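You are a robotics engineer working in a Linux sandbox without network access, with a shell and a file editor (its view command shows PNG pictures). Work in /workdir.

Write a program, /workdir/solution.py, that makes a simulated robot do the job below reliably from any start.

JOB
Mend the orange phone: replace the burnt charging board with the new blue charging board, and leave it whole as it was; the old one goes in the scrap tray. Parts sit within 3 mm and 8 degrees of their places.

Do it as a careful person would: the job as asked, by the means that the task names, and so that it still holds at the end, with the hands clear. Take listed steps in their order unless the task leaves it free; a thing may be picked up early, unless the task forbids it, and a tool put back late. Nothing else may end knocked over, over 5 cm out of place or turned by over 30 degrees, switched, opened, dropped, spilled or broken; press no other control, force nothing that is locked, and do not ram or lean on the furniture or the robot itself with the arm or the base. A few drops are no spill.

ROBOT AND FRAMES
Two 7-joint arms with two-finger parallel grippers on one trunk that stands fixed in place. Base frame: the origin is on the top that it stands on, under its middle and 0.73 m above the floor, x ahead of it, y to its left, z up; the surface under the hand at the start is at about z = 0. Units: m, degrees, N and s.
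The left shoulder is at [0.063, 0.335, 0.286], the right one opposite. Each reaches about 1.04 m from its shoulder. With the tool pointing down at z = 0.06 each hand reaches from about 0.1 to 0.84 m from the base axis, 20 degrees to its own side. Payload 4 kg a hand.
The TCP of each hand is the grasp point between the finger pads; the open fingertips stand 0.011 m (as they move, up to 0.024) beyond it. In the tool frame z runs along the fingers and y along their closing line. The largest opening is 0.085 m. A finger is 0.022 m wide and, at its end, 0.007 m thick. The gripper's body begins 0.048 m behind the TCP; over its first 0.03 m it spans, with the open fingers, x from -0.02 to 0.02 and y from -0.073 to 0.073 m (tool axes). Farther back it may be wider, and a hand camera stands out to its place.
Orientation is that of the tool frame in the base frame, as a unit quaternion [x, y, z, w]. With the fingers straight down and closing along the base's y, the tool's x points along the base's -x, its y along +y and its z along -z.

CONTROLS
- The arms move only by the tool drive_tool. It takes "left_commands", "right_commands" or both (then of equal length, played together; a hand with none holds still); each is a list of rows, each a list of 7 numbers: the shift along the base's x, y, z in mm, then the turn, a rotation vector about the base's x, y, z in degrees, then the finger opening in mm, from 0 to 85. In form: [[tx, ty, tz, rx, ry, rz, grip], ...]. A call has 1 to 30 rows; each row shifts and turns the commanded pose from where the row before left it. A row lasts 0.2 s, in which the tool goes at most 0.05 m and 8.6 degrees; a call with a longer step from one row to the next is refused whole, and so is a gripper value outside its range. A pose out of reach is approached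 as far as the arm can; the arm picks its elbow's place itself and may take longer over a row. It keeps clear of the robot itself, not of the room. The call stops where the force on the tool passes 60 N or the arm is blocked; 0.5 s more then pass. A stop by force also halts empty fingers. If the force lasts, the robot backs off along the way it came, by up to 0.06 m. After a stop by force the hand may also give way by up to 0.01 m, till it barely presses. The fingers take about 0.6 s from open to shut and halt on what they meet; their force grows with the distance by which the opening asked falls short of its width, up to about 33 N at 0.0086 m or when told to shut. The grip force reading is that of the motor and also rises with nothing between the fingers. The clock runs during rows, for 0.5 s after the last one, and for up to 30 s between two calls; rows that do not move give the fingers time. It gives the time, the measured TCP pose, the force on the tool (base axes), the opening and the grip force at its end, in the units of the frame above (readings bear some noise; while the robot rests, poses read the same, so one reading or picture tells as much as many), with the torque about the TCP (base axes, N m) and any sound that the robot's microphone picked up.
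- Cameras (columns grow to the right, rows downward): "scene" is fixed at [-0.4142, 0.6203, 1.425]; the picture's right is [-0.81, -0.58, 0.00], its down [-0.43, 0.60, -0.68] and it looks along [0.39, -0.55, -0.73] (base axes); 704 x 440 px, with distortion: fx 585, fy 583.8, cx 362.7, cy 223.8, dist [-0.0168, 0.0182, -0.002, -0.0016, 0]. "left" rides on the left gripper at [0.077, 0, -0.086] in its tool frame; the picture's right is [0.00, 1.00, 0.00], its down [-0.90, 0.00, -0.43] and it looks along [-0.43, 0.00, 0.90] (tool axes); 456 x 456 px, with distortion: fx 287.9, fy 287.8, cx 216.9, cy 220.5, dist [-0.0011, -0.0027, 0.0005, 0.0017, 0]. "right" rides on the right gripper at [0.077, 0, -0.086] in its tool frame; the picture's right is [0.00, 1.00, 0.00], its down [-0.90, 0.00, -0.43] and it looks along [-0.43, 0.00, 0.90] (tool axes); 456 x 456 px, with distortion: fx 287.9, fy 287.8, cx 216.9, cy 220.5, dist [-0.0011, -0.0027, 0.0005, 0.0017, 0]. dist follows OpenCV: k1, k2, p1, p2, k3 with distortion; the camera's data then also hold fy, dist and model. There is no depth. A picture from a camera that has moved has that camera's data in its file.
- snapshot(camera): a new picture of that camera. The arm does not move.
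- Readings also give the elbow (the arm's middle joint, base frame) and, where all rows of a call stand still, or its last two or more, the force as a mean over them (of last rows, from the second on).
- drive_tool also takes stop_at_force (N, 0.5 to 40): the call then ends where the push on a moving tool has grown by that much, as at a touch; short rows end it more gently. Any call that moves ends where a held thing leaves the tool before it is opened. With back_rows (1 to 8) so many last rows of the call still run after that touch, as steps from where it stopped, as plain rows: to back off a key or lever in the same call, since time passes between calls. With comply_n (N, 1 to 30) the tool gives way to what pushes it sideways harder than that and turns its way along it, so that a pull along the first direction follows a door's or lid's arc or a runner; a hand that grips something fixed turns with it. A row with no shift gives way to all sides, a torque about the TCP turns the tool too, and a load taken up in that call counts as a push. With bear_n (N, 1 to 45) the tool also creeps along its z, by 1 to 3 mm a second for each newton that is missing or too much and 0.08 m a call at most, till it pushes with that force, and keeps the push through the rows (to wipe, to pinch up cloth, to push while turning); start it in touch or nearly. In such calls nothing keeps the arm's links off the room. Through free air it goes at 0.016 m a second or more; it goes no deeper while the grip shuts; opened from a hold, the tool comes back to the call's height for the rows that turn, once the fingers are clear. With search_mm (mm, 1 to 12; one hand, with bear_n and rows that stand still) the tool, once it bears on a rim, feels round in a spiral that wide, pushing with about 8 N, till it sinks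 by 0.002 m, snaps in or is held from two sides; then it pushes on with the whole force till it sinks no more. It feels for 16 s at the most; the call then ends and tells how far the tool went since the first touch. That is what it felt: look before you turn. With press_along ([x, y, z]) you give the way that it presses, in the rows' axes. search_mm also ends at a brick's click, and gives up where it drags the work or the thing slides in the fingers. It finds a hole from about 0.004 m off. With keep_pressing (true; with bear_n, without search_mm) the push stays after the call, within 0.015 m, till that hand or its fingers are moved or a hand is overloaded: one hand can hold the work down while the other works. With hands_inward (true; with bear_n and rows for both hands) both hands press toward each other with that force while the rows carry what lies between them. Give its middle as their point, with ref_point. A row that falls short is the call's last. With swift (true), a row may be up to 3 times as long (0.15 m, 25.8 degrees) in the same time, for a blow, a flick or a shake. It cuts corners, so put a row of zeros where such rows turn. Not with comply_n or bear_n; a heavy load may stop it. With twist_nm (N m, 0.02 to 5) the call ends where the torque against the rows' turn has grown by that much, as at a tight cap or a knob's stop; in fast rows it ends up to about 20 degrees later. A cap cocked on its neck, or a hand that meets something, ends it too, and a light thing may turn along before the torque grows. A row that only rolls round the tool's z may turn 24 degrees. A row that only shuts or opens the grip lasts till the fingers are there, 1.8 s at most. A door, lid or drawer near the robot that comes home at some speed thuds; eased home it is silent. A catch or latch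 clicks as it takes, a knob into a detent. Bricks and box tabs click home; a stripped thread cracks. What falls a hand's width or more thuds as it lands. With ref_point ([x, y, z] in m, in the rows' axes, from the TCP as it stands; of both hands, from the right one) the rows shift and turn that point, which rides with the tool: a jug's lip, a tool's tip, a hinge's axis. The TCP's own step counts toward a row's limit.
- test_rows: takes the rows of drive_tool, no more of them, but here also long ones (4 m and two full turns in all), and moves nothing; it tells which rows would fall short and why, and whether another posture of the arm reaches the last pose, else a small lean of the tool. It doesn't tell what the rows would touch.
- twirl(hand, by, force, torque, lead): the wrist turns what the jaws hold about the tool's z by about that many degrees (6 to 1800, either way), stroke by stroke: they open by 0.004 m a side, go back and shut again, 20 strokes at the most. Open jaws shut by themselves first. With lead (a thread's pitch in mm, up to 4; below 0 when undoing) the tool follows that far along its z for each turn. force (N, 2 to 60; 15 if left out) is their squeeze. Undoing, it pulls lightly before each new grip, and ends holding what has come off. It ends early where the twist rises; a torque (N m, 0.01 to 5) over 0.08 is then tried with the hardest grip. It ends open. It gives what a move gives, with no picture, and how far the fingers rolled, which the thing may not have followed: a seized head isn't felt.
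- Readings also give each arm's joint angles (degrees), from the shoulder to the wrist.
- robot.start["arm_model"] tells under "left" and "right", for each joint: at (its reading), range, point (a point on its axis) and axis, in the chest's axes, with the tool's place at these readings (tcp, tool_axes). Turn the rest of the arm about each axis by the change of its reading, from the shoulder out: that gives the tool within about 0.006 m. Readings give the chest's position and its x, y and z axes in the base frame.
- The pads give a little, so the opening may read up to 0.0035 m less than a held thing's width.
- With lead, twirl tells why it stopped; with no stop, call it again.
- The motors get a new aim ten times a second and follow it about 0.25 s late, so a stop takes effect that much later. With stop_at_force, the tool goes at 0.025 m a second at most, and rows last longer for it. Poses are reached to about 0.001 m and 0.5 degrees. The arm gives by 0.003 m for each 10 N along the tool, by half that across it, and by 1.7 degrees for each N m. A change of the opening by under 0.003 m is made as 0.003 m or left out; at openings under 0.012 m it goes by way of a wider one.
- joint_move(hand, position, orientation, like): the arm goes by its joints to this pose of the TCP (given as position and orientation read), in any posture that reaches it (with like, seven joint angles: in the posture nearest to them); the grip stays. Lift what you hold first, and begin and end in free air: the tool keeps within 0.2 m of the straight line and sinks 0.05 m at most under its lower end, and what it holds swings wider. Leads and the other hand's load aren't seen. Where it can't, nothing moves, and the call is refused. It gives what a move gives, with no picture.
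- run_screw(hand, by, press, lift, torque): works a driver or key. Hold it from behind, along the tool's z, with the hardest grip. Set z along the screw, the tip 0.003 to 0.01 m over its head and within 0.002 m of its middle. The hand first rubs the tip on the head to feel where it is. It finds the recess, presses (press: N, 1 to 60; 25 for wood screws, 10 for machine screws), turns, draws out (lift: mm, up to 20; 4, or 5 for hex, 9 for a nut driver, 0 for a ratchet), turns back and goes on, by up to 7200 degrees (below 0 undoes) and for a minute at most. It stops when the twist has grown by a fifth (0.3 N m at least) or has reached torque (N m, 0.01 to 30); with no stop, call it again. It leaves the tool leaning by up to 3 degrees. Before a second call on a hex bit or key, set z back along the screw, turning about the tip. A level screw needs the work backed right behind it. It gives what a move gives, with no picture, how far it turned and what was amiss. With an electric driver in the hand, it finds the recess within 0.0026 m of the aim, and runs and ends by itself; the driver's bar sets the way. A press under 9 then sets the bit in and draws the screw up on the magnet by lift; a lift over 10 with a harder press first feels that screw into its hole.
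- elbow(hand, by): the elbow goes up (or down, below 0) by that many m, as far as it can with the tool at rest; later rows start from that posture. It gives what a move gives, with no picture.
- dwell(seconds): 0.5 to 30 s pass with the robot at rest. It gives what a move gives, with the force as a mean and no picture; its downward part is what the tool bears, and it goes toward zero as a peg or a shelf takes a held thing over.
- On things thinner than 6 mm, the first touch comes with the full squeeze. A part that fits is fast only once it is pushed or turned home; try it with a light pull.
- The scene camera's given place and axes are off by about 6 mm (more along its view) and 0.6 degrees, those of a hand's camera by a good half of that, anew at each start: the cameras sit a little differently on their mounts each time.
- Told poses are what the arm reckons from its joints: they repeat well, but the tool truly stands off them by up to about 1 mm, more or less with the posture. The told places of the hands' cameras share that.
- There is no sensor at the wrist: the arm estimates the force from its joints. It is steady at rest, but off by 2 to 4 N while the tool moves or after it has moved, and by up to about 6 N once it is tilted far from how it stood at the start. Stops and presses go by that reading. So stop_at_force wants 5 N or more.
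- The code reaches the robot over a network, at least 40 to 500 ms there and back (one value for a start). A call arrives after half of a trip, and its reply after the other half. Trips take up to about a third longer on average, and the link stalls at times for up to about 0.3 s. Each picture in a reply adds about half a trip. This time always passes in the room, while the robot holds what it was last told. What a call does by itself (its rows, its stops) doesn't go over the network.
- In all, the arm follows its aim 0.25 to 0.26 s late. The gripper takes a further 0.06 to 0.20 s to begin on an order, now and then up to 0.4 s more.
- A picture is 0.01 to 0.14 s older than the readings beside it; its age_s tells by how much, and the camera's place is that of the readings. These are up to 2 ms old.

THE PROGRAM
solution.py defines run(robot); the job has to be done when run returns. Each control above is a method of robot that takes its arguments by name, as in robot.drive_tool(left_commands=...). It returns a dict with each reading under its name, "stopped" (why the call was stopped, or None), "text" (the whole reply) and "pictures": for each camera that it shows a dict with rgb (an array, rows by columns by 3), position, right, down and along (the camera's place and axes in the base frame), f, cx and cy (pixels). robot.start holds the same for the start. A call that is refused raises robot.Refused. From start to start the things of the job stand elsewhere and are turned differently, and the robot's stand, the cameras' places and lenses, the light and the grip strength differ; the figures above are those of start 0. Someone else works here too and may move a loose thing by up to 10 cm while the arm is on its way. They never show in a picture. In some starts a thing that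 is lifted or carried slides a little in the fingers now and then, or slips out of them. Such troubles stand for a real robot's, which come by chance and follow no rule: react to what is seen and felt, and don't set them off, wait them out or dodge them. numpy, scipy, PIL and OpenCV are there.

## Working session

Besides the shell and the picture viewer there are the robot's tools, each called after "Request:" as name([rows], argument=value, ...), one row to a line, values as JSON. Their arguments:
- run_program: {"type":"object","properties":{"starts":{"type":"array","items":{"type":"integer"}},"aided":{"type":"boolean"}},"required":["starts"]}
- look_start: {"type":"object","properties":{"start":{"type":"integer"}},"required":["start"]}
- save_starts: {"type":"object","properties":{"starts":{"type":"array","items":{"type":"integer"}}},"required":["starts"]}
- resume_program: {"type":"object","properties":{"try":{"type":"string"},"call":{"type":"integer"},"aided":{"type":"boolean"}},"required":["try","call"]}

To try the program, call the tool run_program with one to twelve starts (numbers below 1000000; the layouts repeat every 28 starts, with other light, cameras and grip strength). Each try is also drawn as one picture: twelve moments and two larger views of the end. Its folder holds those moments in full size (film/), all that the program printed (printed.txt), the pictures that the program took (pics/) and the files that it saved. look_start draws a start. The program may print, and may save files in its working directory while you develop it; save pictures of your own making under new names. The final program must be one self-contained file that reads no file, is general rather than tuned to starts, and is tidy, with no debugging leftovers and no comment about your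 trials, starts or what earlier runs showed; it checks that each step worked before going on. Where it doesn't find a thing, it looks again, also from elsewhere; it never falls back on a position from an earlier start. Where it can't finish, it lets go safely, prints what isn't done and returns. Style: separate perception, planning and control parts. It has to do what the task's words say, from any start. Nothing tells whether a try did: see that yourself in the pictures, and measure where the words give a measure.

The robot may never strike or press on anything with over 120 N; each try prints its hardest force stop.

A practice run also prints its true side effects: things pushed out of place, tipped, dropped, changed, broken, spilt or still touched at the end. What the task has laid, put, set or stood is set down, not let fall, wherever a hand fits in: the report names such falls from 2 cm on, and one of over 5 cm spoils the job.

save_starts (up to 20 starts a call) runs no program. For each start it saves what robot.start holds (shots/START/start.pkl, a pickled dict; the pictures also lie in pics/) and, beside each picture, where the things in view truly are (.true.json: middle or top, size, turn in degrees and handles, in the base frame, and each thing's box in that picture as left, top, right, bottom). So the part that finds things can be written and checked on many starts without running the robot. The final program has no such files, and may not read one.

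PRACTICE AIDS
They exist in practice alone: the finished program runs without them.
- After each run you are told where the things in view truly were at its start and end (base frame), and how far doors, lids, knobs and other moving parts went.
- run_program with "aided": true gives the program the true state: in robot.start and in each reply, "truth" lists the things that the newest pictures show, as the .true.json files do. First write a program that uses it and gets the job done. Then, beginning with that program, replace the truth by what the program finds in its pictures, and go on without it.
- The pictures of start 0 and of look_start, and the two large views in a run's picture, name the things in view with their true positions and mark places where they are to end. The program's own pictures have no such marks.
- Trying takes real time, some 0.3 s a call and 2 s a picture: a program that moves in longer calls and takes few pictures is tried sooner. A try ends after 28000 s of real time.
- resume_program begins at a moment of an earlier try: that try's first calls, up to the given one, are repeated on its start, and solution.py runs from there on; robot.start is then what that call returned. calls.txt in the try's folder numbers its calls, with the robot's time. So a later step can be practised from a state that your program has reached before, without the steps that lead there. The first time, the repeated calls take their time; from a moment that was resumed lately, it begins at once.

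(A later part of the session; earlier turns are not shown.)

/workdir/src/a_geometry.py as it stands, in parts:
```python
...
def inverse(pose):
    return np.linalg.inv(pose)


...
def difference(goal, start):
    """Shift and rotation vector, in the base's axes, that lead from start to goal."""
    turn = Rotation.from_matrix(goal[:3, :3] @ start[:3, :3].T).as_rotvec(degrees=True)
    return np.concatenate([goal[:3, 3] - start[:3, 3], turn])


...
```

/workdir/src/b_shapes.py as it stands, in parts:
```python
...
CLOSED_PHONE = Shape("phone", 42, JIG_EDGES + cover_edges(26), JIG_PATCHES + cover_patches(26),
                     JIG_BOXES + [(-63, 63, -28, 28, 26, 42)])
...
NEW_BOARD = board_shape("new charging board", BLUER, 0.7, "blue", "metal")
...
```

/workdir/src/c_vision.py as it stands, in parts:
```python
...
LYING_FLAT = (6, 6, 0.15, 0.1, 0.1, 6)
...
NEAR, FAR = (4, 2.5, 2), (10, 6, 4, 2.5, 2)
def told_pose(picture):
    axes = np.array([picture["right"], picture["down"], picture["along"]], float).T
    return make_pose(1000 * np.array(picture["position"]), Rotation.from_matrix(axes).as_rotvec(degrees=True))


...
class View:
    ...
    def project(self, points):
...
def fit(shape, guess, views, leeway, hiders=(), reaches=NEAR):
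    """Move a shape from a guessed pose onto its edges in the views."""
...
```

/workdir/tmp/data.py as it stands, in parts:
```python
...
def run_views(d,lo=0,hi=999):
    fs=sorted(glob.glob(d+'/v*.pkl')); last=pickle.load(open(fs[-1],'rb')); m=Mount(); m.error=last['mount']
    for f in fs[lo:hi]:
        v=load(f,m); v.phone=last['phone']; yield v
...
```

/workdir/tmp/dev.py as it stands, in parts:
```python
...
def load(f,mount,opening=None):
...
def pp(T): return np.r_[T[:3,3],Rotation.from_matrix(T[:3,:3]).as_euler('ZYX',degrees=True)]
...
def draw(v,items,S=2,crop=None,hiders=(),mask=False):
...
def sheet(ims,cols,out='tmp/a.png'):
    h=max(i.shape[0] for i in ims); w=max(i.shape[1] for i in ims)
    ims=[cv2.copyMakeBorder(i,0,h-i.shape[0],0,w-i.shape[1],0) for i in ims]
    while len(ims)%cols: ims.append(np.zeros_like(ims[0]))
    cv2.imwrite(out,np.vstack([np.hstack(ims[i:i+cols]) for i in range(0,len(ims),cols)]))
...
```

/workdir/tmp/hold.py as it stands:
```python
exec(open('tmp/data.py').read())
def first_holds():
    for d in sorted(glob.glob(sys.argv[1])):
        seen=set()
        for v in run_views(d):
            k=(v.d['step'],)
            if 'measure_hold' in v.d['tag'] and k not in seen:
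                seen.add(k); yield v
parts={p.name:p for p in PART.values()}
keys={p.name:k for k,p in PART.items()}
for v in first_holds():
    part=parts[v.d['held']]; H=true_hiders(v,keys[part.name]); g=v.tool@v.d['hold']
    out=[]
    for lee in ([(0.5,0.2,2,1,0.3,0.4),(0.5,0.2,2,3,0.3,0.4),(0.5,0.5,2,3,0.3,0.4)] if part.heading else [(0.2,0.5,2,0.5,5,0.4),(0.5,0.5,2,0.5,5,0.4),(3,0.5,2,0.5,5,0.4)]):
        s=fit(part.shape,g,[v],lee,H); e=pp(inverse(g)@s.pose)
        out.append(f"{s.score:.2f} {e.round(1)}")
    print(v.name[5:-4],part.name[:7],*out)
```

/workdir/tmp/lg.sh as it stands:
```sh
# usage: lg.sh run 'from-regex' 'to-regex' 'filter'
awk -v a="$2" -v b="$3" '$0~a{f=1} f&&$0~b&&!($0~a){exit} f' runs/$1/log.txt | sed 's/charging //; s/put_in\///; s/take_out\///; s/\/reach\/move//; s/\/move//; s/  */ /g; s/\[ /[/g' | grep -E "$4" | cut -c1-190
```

View /workdir/tmp/a.png

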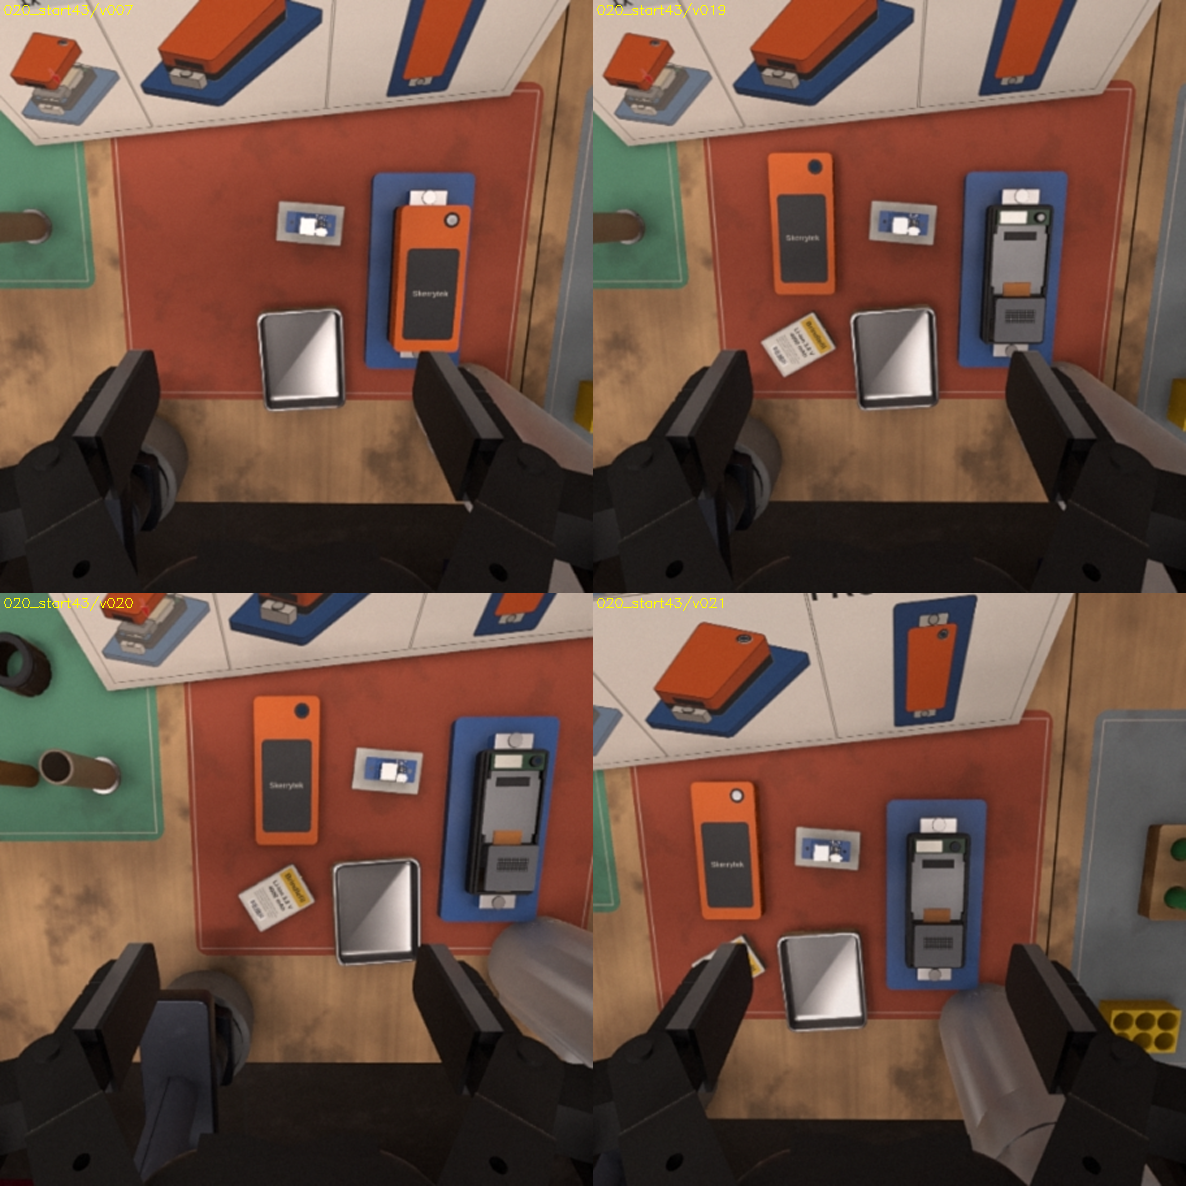

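```bash
cd /workdir && sh tmp/lg.sh 020_start32 "STEP put_in new" "STEP put_in spe" "."; grep -h "measure_phone (" runs/020_*/log.txt | cut -c1-150; grep -h "inspect ('new" runs/020_*/log.txt | cut -c1-170
```

```text
STEP put_in new board
 103 t215 locate/inspect p[211.8 -129.6 100.4] h64.7 F[0.2 -0.5 -0.3] o35.5 
 VIEW 30 call 104 locate/inspect
 105 t217 locate/inspect p[211.2 -164.9 75.1] h64.6 F[0.2 1.9 1.5] o35.5 
 VIEW 31 call 106 locate/inspect
 merit 0.98 1.00 inspect
 >> inspect ('new board', ([209.24, -173.64, 13.7 , -25.13, -0.01, -0.02]), 'seat', ([62.02, 101.19, -11.98, -24.86, 0.03, -0.04]))
 107 t220 pick/descend p[211.2 -164.6 55.1] h64.6 F[0.1 0. 1.3] o20.4 
 108 t221 pick/descend p[211.1 -165.5 50.2] h65.2 F[2.4 0.1 1.4] o20.4 
 109 t223 pick/lower p[210.9 -165.3 40.7] h65.2 F[-0.5 0.2 1.6] o20.4 
 110 t224 pick/set_fingers p[211. -165.1 40.7] h65.2 F[-1.7 -0.1 1.1] o14.1 
 111 t228 pick/lift p[210.7 -165.3 74.7] h65.2 F[0. 3.1 -1.4] o14.1 
 112 t231 insert/carry p[145.3 -266.1 73.5] h89.4 F[0.6 0.5 1.7] o14.1 
 VIEW 32 call 113 insert/measure_hold
 >> measure_hold ('new board', ([0.06, 0.01, 2.43, 0. , 0.02, -2.85]))
 114 t233 insert/descend p[145.3 -267.2 67.4] h89.4 F[-1.6 0.9 0.4] o14.1 
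 115 t234 insert/descend p[144.2 -267.6 64.4] h89.8 F[-0.2 0.7 2.6] o14.1 
 116 t235 insert/descend p[144.1 -267.6 60.3] h89.4 F[-1.7 -0.1 2.3] o14.1 
 117 t238 insert/lower p[144.2 -267.3 54.7] h89.4 F[0.1 0.5 0.7] o14.1 stopped in row 8 F 
 118 t239 insert/release/set_fingers p[144.2 -267.3 54.7] h89.4 F[0.2 0. 0.1] o20.7 
 119 t241 insert/release/rise p[144. -267.4 75.4] h89.4 F[-1.1 0.6 -0.1] o20.7 
 120 t242 locate/inspect p[144. -231. 101.] h89.6 F[0.6 0.3 1.4] o35.9 
 VIEW 33 call 121 locate/inspect
 122 t244 locate/inspect p[144.5 -266.7 75.6] h89.9 F[1.3 1.7 1.7] o35.9 
 VIEW 34 call 123 locate/inspect
 merit 0.93 0.73 inspect
 >> inspect ('new board', ([146.57, -275.06, 25.67, -0.28, -0.01, -0. ]), 'seat', ([-0.15, -0.54, 0.04, -0. , 0.04, -0. ]))
STEP measure_phone ()
  >> measure_phone (([ 195.32, -274.15,   -0.93,    0.02,    0.02,    0.01]), ([-0.58, -1.9 , -4.34,  0.24,  0.22, -0.05]))
STEP measure_phone ()
  >> measure_phone (([ 195.16, -275.08,   -0.53,   -0.06,    0.  ,    0.01]), ([ 3.58,  1.7 ,  7.81,  0.12, -0.25, -0.22]))
STEP measure_phone ()
  >> measure_phone (([ 194.95, -274.76,   -0.33,   -0.28,   -0.05,   -0.  ]), ([ 2.31, -3.49, -2.38, -0.35,  0.2 , -0.28]))
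STEP measure_phone ()
  >> measure_phone (([ 195.85, -274.82,   -0.33,    0.35,    0.03,    0.04]), ([ 0.29,  4.57,  2.9 , -0.17,  0.46, -0.58]))
STEP measure_phone ()
  >> measure_phone (([ 195.58, -277.37,    0.97,    0.26,   -0.  ,   -0.02]), ([ 0.94,  0.27, -9.45, -0.51, -0.1 ,  0.37]))
STEP measure_phone ()
  >> measure_phone (([ 194.55, -275.81,   -0.43,    0.09,    0.08,   -0.02]), ([-0.53,  1.02,  0.59,  0.24,  0.21,  0.02]))
STEP measure_phone ()
  >> measure_phone (([ 194.62, -275.38,    0.07,   -0.4 ,    0.03,   -0.09]), ([ 0.16, -4.38,  4.99,  0.11,  0.41,  0.19]))
STEP measure_phone ()
  >> measure_phone (([ 195.  , -275.94,    0.27,   -0.13,    0.05,   -0.03]), ([ 3.47, -1.95,  3.56,  0.19, -0.01,  0.32]))
STEP measure_phone ()
  >> measure_phone (([ 194.93, -274.96,    0.17,   -0.02,    0.05,    0.05]), ([-0.66, -0.16, -2.95,  0.12, -0.29, -0.13]))
STEP measure_phone ()
  >> measure_phone (([ 195.24, -275.22,   -0.23,   -0.26,   -0.01,   -0.03]), ([ 0.4 , -2.98,  5.47, -0.33, -0.27, -0.11]))
STEP measure_phone ()
  >> measure_phone (([ 194.37, -274.92,    0.07,   -0.4 ,   -0.06,   -0.04]), ([ 2.31,  1.63, -5.08,  0.31,  0.05,  0.26]))
STEP measure_phone ()
  >> measure_phone (([ 194.79, -275.25,   -0.13,   -0.07,    0.01,   -0.03]), ([-0.17, -1.29, -2.51,  0.07, -0.27,  0.26]))
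  >> inspect ('new charging board', ([ 182.17, -155.54,   13.42,   13.99,   -0.02,    0.02]), 'seat', ([ 35.08, 119.53, -12.07,  14.05,  -0.01,   0.  ]))
  >> inspect ('new charging board', ([ 147.29, -275.06,   25.46,   -0.22,   -0.  ,   -0.01]), 'seat', ([ 0.33, -0.02, -0.02, -0.16, -0.  , -0.02]))
  >> inspect ('new charging board', ([ 209.24, -173.64,   13.7 ,  -25.13,   -0.01,   -0.02]), 'seat', ([ 62.02, 101.19, -11.98, -24.86,   0.03,  -0.04]))
  >> inspect ('new charging board', ([ 146.57, -275.06,   25.67,   -0.28,   -0.01,   -0.  ]), 'seat', ([-0.15, -0.54,  0.04, -0.  ,  0.04, -0.  ]))
  >> inspect ('new charging board', ([ 269.34, -134.11,   13.63,  -29.74,   -0.01,    0.03]), 'seat', ([122.53, 140.27, -12.1 , -30.09,  -0.05,   0.01]))
  >> inspect ('new charging board', ([ 148.16, -275.21,   25.68,    0.69,   -0.01,   -0.01]), 'seat', ([ 0.5 , -0.08, -0.01,  0.34, -0.04, -0.05]))
  >> inspect ('new charging board', ([ 198.69, -173.05,   15.02,    1.25,   -0.01,   -0.02]), 'seat', ([ 51.79, 104.3 , -11.91,   0.99,  -0.01,  -0.  ]))
  >> inspect ('new charging board', ([ 149.07, -278.09,   26.97,    0.35,   -0.  ,   -0.  ]), 'seat', ([ 1.69, -0.51,  0.01,  0.09, -0.  ,  0.02]))
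  >> inspect ('new charging board', ([ 240.26, -167.77,   13.62,   13.26,   -0.01,    0.  ]), 'seat', ([ 94.07, 107.95, -11.86,  13.17,  -0.09,  -0.  ]))
  >> inspect ('new charging board', ([ 146.43, -276.01,   25.56,    0.34,   -0.01,    0.01]), 'seat', ([ 0.04, -0.13, -0.08,  0.25, -0.09,  0.03]))
  >> inspect ('new charging board', ([ 237.54, -174.78,   14.08,   -8.27,   -0.01,    0.02]), 'seat', ([ 90.4 , 100.88, -11.81,  -7.87,  -0.03,   0.11]))
  >> inspect ('new charging board', ([ 146.44, -275.78,   26.07,   -0.72,   -0.01,   -0.01]), 'seat', ([ 0.01, -0.77, -0.03, -0.31, -0.04,  0.08]))
  >> inspect ('new charging board', ([ 263.28, -179.57,   14.27,   -2.76,   -0.01,    0.03]), 'seat', ([116.25,  96.51, -11.91,  -2.63,  -0.06,   0.06]))
  >> inspect ('new charging board', ([ 147.28, -276.75,   25.9 ,    0.15,   -0.86,   -2.62]), 'seat', ([ 0.46, -0.93, -0.41,  0.28, -0.91, -2.59]))
  >> inspect ('new charging board', ([ 190.06, -172.02,   14.15,   -1.67,   -0.01,    0.04]), 'seat', ([ 43.29, 102.95, -12.11,  -1.65,  -0.06,  -0.01]))
  >> inspect ('new charging board', ([ 147.2 , -274.12,   26.17,   -0.05,   -0.  ,   -0.  ]), 'seat', ([ 0.45,  0.85, -0.04, -0.03, -0.05, -0.06]))
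  >> inspect ('new charging board', ([ 201.96, -174.43,   13.76,   -0.64,   -0.01,    0.01]), 'seat', ([ 54.47, 100.81, -11.96,  -0.38,  -0.  ,   0.04]))
  >> inspect ('new charging board', ([ 146.79, -275.65,   25.77,   -0.02,   -0.01,   -0.01]), 'seat', ([-0.24, -0.67,  0.  ,  0.24, -0.01,  0.02]))
  >> inspect ('new charging board', ([ 278.18, -171.14,   14.08,  -13.4 ,    0.  ,   -0.  ]), 'seat', ([131.3 , 104.36, -12.  , -13.  ,   0.07,   0.02]))
  >> inspect ('new charging board', ([ 146.35, -275.01,   26.07,   -0.77,   -0.01,   -0.02]), 'seat', ([ 0.22, -0.45,  0.05, -0.37,  0.05,  0.02]))
```

```bash
cd /workdir && sed -i "s/g=v.tool@v.d\['hold'\]/g=v.tool@v.d['hold']\n    if len(sys.argv)>2 and sys.argv[2] not in part.name: continue/" tmp/hold.py && python tmp/hold.py 'runs/020_*' new; cat > tmp/s.py <<'EOF'
exec(open('tmp/data.py').read())
ims=[]
for d in ('32','34','38'):
    v=[v for v in run_views('runs/020_start'+d) if 'measure_hold' in v.d['tag'] and 'new' in v.d['held']][0]
    g=v.tool@v.d['hold']; c=v.project(g[:3,3])
    ims.append(draw(v,[],S=4,crop=(*c,70))); ims.append(draw(v,[(NEW_BOARD,g)],S=4,crop=(*c,70)))
sheet(ims[::2]+ims[1::2],3)
EOF
python tmp/s.py
```

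```text
020_start30/v032 new cha 0.94 [ 0.1 -0.   0.2  0.  -0.  -0.3] 0.94 [ 0.1 -0.   0.3  0.1 -0.  -0.3] 0.94 [ 0.1 -0.   0.2  0.1 -0.  -0.3]
020_start32/v032 new cha 0.97 [ 0.1  0.1  1.5  0.   0.  -2.6] 0.98 [ 0.1  0.   1.5  0.   0.  -2.9] 0.98 [ 0.   0.2  1.6 -0.   0.  -2.8]
020_start33/v032 new cha 0.96 [ 0.2  0.1  0.2 -0.   0.  -0.4] 0.96 [ 0.2  0.1  0.2 -0.   0.  -0.5] 0.97 [ 0.2  0.3  0.5 -0.1  0.  -0.3]
020_start34/v032 new cha 0.73 [-0.   0.1  0.8  0.   0.  -0.1] 0.74 [-0.   0.1  0.8  0.   0.  -0.1] 0.73 [-0.   0.4  1.1  0.   0.   0.1]
020_start36/v033 new cha 0.96 [ 0.2  0.1  0.2 -0.   0.  -0.5] 0.96 [ 0.2  0.1  0.1 -0.   0.  -0.5] 0.97 [ 0.2  0.5  0.6 -0.1 -0.  -0.3]
020_start37/v032 new cha 0.94 [0.  0.1 0.3 0.  0.  0. ] 0.94 [0.  0.1 0.3 0.  0.  0. ] 0.95 [0.  0.4 0.6 0.1 0.  0.2]
020_start38/v032 new cha 0.97 [ 0.3  0.   0.1 -0.  -0.  -0.3] 0.97 [ 0.4  0.   0.1 -0.  -0.  -0.3] 0.97 [ 0.4  0.2  0.2 -0.  -0.  -0.2]
020_start39/v032 new cha 0.99 [ 0.3 -0.  -0.5 -0.1 -0.  -0.4] 0.99 [ 0.3 -0.  -0.5 -0.1 -0.  -0.5] 0.99 [ 0.3 -0.  -0.5 -0.1 -0.  -0.5]
020_start41/v033 new cha 0.94 [ 0.   0.1  0.1 -0.1 -0.  -0.3] 0.94 [ 0.   0.1  0.1 -0.1 -0.  -0.3] 0.95 [ 0.   0.2  0.3 -0.1 -0.  -0.2]
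020_start42/v033 new cha 0.94 [ 0.1  0.   0.1 -0.  -0.  -0.2] 0.94 [ 0.1  0.   0.   0.  -0.  -0.2] 0.95 [ 0.1  0.1  0.1  0.  -0.  -0.2]
```

View /workdir/tmp/a.png

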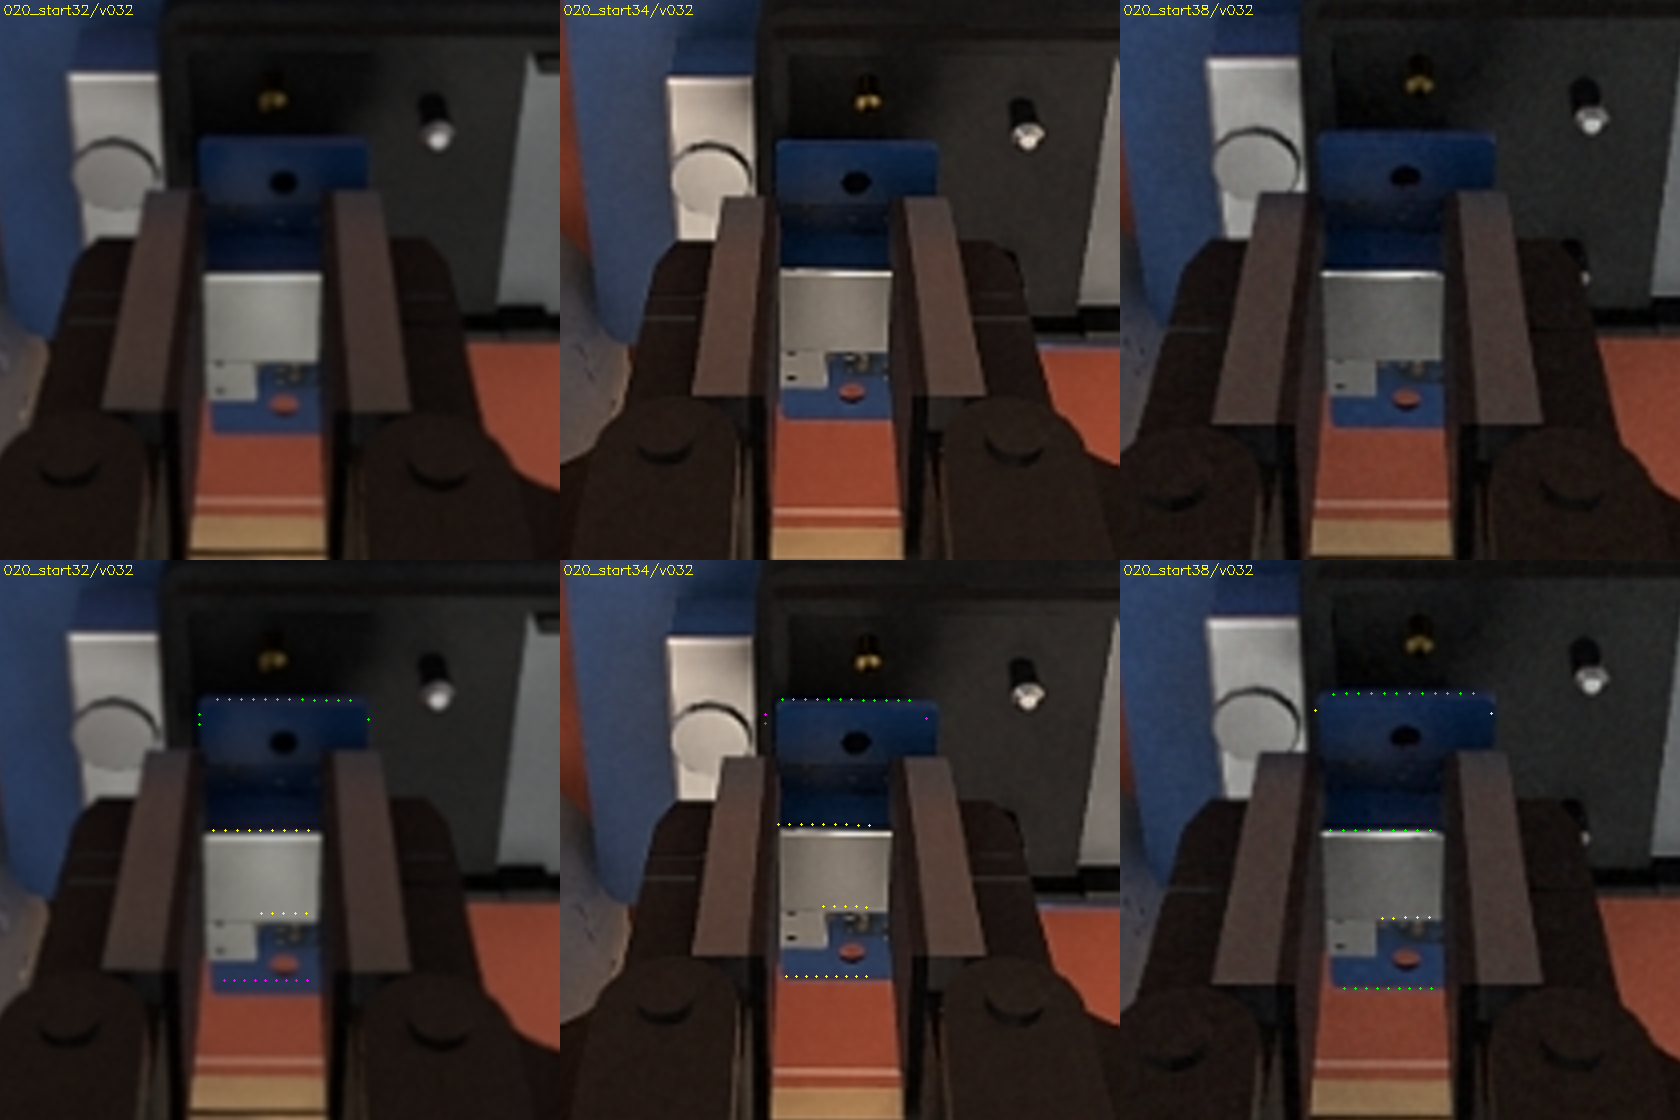

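```bash
cd /workdir && sed -n 1,32p runs/020_start34/log.txt | cut -c1-200; cat > tmp/s.py <<'EOF'
exec(open('tmp/data.py').read())
for d in sorted(glob.glob('runs/020_*')):
    vs=[v for v in run_views(d) if 'measure_phone' in v.d['tag']]
    out=[]
    for v in vs:
        s=fit(CLOSED_PHONE,v.phone,[v],LYING_FLAT,(),FAR); out.append(f"{s.score:.2f}{pp(inverse(v.phone)@s.pose)[[0,1,3]].round(1)}")
    print(d[9:],*out)
vs=[v for v in run_views('runs/020_start34') if 'measure_phone' in v.d['tag']]
sheet([draw(v,[(CLOSED_PHONE,v.phone)],S=1.3) for v in vs],3)
EOF
python tmp/s.py
```

```text
STEP find_phone ()
    1 t2 find_phone/rise/reach/move p[ 435.1 -613.8  399.4] h-180.0 F[0.5 1.9 1. ] o85.1  
    2 t5 find_phone/move p[ 249.8 -679.8  399.8] h-180.0 F[-0.1  0.7  2.5] o85.1  
     merit 0.90 0.88 find_phone
    3 t8 find_phone/rise/reach/move p[372.7 -49.2 359.9] h-180.0 F[-0.1  0.2 -1.7] o85.1  
    4 t12 find_phone/move/move p[ 280.7 -102.7  350. ] h-89.9 F[-0.3 -0.9 -1.1] o85.1  
    5 t16 find_phone/move p[ 187.7 -155.7  341. ] h0.3 F[0.3 1.4 0.6] o85.1  
  VIEW 1 call 6 find_phone
     merit 0.91 1.00 find_phone
STEP measure_phone ()
    7 t20 measure_phone/move p[ 230.9 -256.7  180.2] h0.0 F[ 0.3  1.1 -0.9] o85.1  
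  VIEW 2 call 8 measure_phone
     merit 0.94 1.00 measure_phone
    9 t24 measure_phone/move p[ 190.7 -276.2  125.2] h-65.0 F[0.8 0.7 0. ] o85.1  
  VIEW 3 call 10 measure_phone
     merit 0.53 0.89 measure_phone
    11 t30 measure_phone/move p[ 190.8 -276.5  125.4] h79.9 F[ 0.1  1.3 -0.9] o85.1  
  VIEW 4 call 12 measure_phone
     merit 0.94 0.88 measure_phone
    13 t34 measure_phone/move p[ 190.8 -277.   126.1] h-0.1 F[-1.5  0.4 -1.6] o85.1  
  VIEW 5 call 14 measure_phone
     merit 0.99 1.00 measure_phone
    15 t36 measure_phone/move p[ 176.2 -276.2   90.4] h-0.1 F[-1.  -0.4  0. ] o85.1  
  VIEW 6 call 16 measure_phone
     merit 0.86 1.00 measure_phone
    17 t39 measure_phone/set_fingers p[ 176.2 -276.2   90.5] h-0.1 F[-1.  -0.3  0. ] o0.0  
    18 t41 measure_phone/reach/move p[ 190.8 -276.5   77. ] h-0.1 F[-1.3  0.5 -0.6] o0.0  
    19 t44 measure_phone/lower/move p[ 191.2 -276.1   67.2] h-0.1 F[-0.5  0.6 -0.1] o0.0 stopped in row 11 F 
     merit 0.90 0.97 measure_phone
  >> measure_phone (([ 195.58, -277.37,    0.97,    0.26,   -0.  ,   -0.02]), ([ 0.94,  0.27, -9.45, -0.51, -0.1 ,  0.37]))
STEP take_out back cover
    20 t45 take_out/find_room/survey/rise/reach/move p[ 191.3 -276.3   76.7] h-0.1 F[-0.2  0.  -1.4] o0.0  
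start29 0.92[ 0.2 -0.  -0. ] 0.90[-0.1  0.1  0. ] 0.90[-0.  -0.1 -0.1] 0.99[ 0.   0.  -0.1] 0.89[ 0.  -0.   0.1]
start30 0.89[0.1 0.  0.1] 0.94[-0.   0.1  0. ] 0.94[-0.  -0.1 -0. ] 0.94[ 0.1 -0.  -0. ] 0.94[-0.  0. -0.]
start32 0.91[-0.1 -0.   0. ] 0.90[0.1 0.1 0.1] 0.90[ 0.1  0.2 -0.1] 0.95[-0.1  0.   0. ] 0.92[-0.1 -0.  -0. ]
start33 0.88[ 0.2  0.1 -0. ] 0.85[-0.   0.1 -0. ] 0.90[ 0.  -0.1 -0.1] 0.91[ 0.  -0.1  0. ] 0.99[-0.   0.1  0. ]
start34 0.92[-0.   0.1 -0. ] 0.91[-1.   0.9  0.1] 0.92[-0.   0.1 -0. ] 0.99[-0.1 -0.2 -0. ] 0.86[ 0.1  0.1 -0. ]
start36 0.91[ 0.2 -0.   0.1] 0.94[-0.2  0.1  0. ] 0.93[-0.1 -0.1  0. ] 0.99[ 0.2  0.  -0. ] 0.85[ 0. -0. -0.]
start37 0.97[ 0.  -0.1  0.1] 0.93[0.1 0.2 0. ] 0.90[-0.   0.1  0. ] 0.95[-0.   0.1  0. ] 0.99[-0.  -0.2 -0. ]
start38 0.94[ 0. -0. -0.] 0.94[-0.1  0.1  0. ] 0.89[-0.  -0.1  0. ] 0.99[ 0.1  0.  -0.1] 0.89[ 0. -0.  0.]
start39 0.93[ 0.1  0.1 -0. ] 0.91[ 0.1 -0.2 -0.1] 0.92[ 0.1  0.  -0. ] 0.98[-0.1 -0.1 -0.1] 0.88[-0.1  0.1  0.1]
start41 0.91[-0.1 -0.1  0.1] 0.90[-0.1  0.1  0. ] 0.92[-0.1 -0.1 -0.1] 0.94[0.6 0.3 0. ] 0.97[ 0.  -0.1  0. ]
start42 0.92[-0.3 -0.2 -0. ] 0.87[0.  0.2 0. ] 0.94[-0.1  0.  -0.1] 0.97[0.3 0.2 0. ] 0.84[ 0.  -0.1  0. ]
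start43 0.93[ 0.  -0.1  0.1] 0.94[-0.1  0.1  0. ] 0.94[-0.1 -0.   0.1] 0.97[ 0.1  0.1 -0. ] 0.85[ 0. -0. -0.]
```

View /workdir/tmp/a.png

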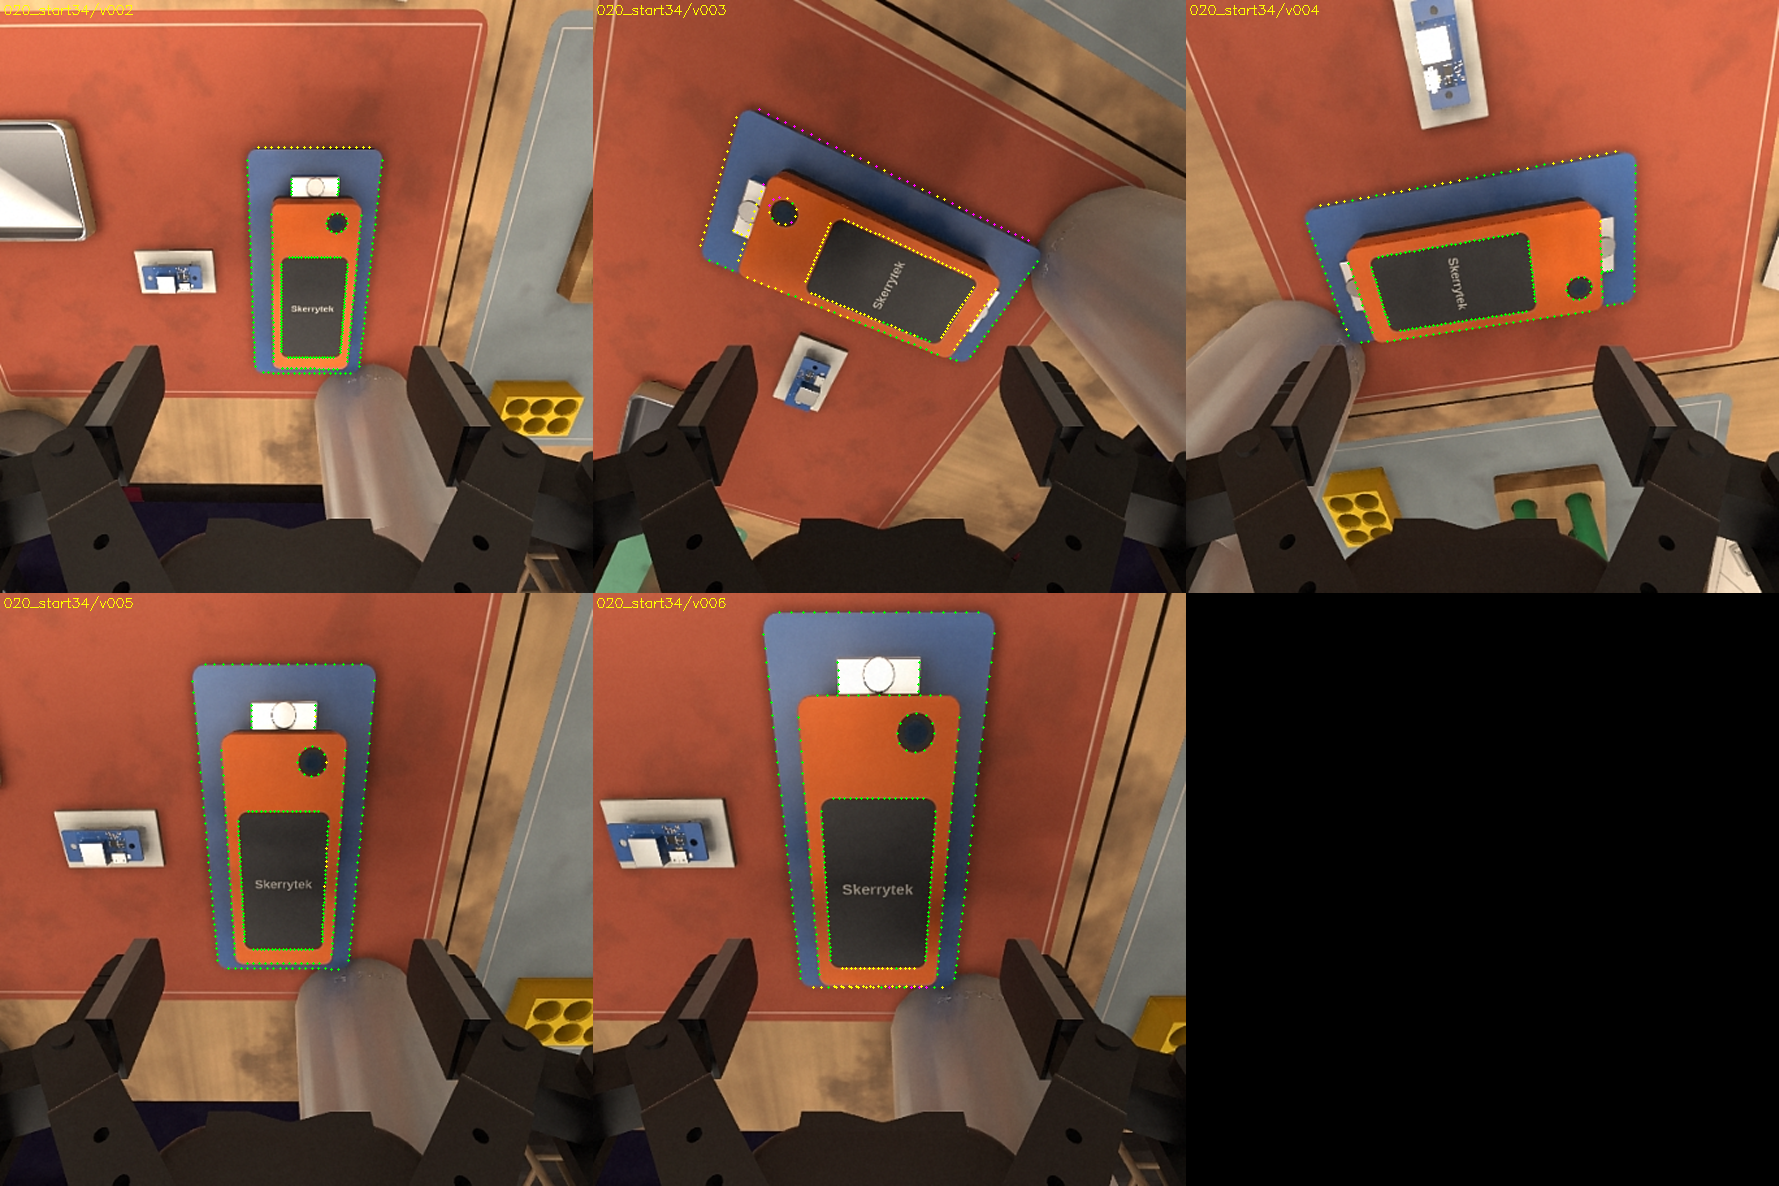

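```bash
cd /workdir && cat > tmp/s.py <<'EOF'
exec(open('tmp/dev.py').read())
E=[]
for f in sorted(glob.glob('runs/020_*/v*.pkl')):
    d=pickle.load(open(f,'rb')); e=difference(told_pose(d['pic']),d['told']); E.append(e)
    if abs(e[:3]).max()>0.45: print(f[9:],d['tag'],e,d['pic'].get('age_s'))
print(np.std(E,axis=0)); print({k:v for k,v in d['pic'].items() if k!='rgb'})
EOF
python tmp/s.py | tail -20; sed -n 14,22p runs/020_start41/log.txt | cut -c1-120; sed -n 5,8p runs/020_start41/calls.txt | cut -c1-300
```

```text
start43/v005.pkl measure_phone [ 2.37 -0.97 -0.65  0.06 -0.06 -0.01] 0.139
start43/v006.pkl measure_phone [ 2.27 -1.07 -0.35  0.05 -0.06 -0.01] 0.123
start43/v007.pkl take_out/find_room/survey/look_at_mat [ 2.47 -1.18 -0.18  0.09 -0.05 -0.02] 0.142
start43/v008.pkl take_out/fetch/locate/inspect [ 2.15 -0.84  0.31  0.08 -0.14  0.01] 0.118
start43/v009.pkl take_out/fetch/locate/inspect [ 2.15 -0.84 -0.39  0.1  -0.15  0.  ] 0.114
start43/v010.pkl take_out/measure_hold [ 2.35 -1.08 -0.5   0.11 -0.01 -0.08] 0.118
start43/v011.pkl take_out/locate/inspect [ 2.11 -1.07 -0.29  0.06 -0.12 -0.01] 0.128
start43/v012.pkl take_out/locate/inspect [ 2.01 -1.07 -0.19  0.07 -0.11 -0.03] 0.131
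start43/v013.pkl take_out/find_room/survey/look_at_mat [ 2.57 -1.18  0.02  0.11 -0.05 -0.05] 0.131
start43/v014.pkl take_out/fetch/locate/inspect [ 2.31 -1.07 -0.29  0.09 -0.11 -0.1 ] 0.119
start43/v015.pkl take_out/fetch/locate/inspect [ 2.21 -1.27 -0.19  0.09 -0.11 -0.08] 0.115
start43/v016.pkl take_out/measure_hold [ 2.1  -1.1  -0.1   0.13 -0.12 -0.06] 0.134
start43/v017.pkl take_out/locate/inspect [ 1.19 -2.06 -0.26  0.13 -0.15 -0.1 ] 0.118
start43/v018.pkl take_out/locate/inspect [ 1.19 -1.76 -0.86  0.13 -0.16 -0.1 ] 0.137
start43/v019.pkl take_out/find_room/survey/look_at_mat [ 2.16 -1.03  0.22  0.03 -0.1  -0.02] 0.121
start43/v020.pkl take_out/find_room/survey/look_at_mat [ 2.36 -0.73  0.12  0.06 -0.1  -0.03] 0.113
start43/v021.pkl take_out/find_room/survey/look_at_mat [ 2.06 -0.73 -0.08  0.04 -0.08 -0.03] 0.128
start43/v022.pkl take_out/find_room/survey/look_at_mat [ 2.36 -0.83  0.12  0.04 -0.07 -0.01] 0.131
[1.53 1.31 0.23 0.1  0.1  0.06]
{'position': array([ 0.19, -0.17,  0.35]), 'right': array([-0., -1., -0.]), 'down': array([-0.98,  0.  ,  0.18]), 'along': array([-0.18,  0.  , -0.98]), 'f': 287.9, 'cx': 216.9, 'cy': 220.5, 'fy': 287.8, 'dist': array([-0., -0.,  0.,  0.,  0.]), 'model': 'radial', 'age_s': 0.131}
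    9 t23 measure_phone/move p[ 193.7 -278.2  125.9] h-65.5 F[0.1 1.  1.5] o85.1  
  VIEW 3 call 10 measure_phone
     merit 0.96 0.88 measure_phone
    11 t29 measure_phone/move p[ 193.6 -278.2  125.9] h79.4 F[ 1.  -0.5  0.2] o85.1  
  VIEW 4 call 12 measure_phone
     merit 0.96 0.88 measure_phone
    13 t32 measure_phone/move p[ 194.9 -278.7  126.2] h-0.5 F[-0.7 -1.1  0.2] o85.1  
  VIEW 5 call 14 measure_phone
     merit 0.93 1.00 measure_phone
5 15.2 s drive_tool
6 15.5 s snapshot
7 19.3 s drive_tool
8 19.6 s snapshot
```

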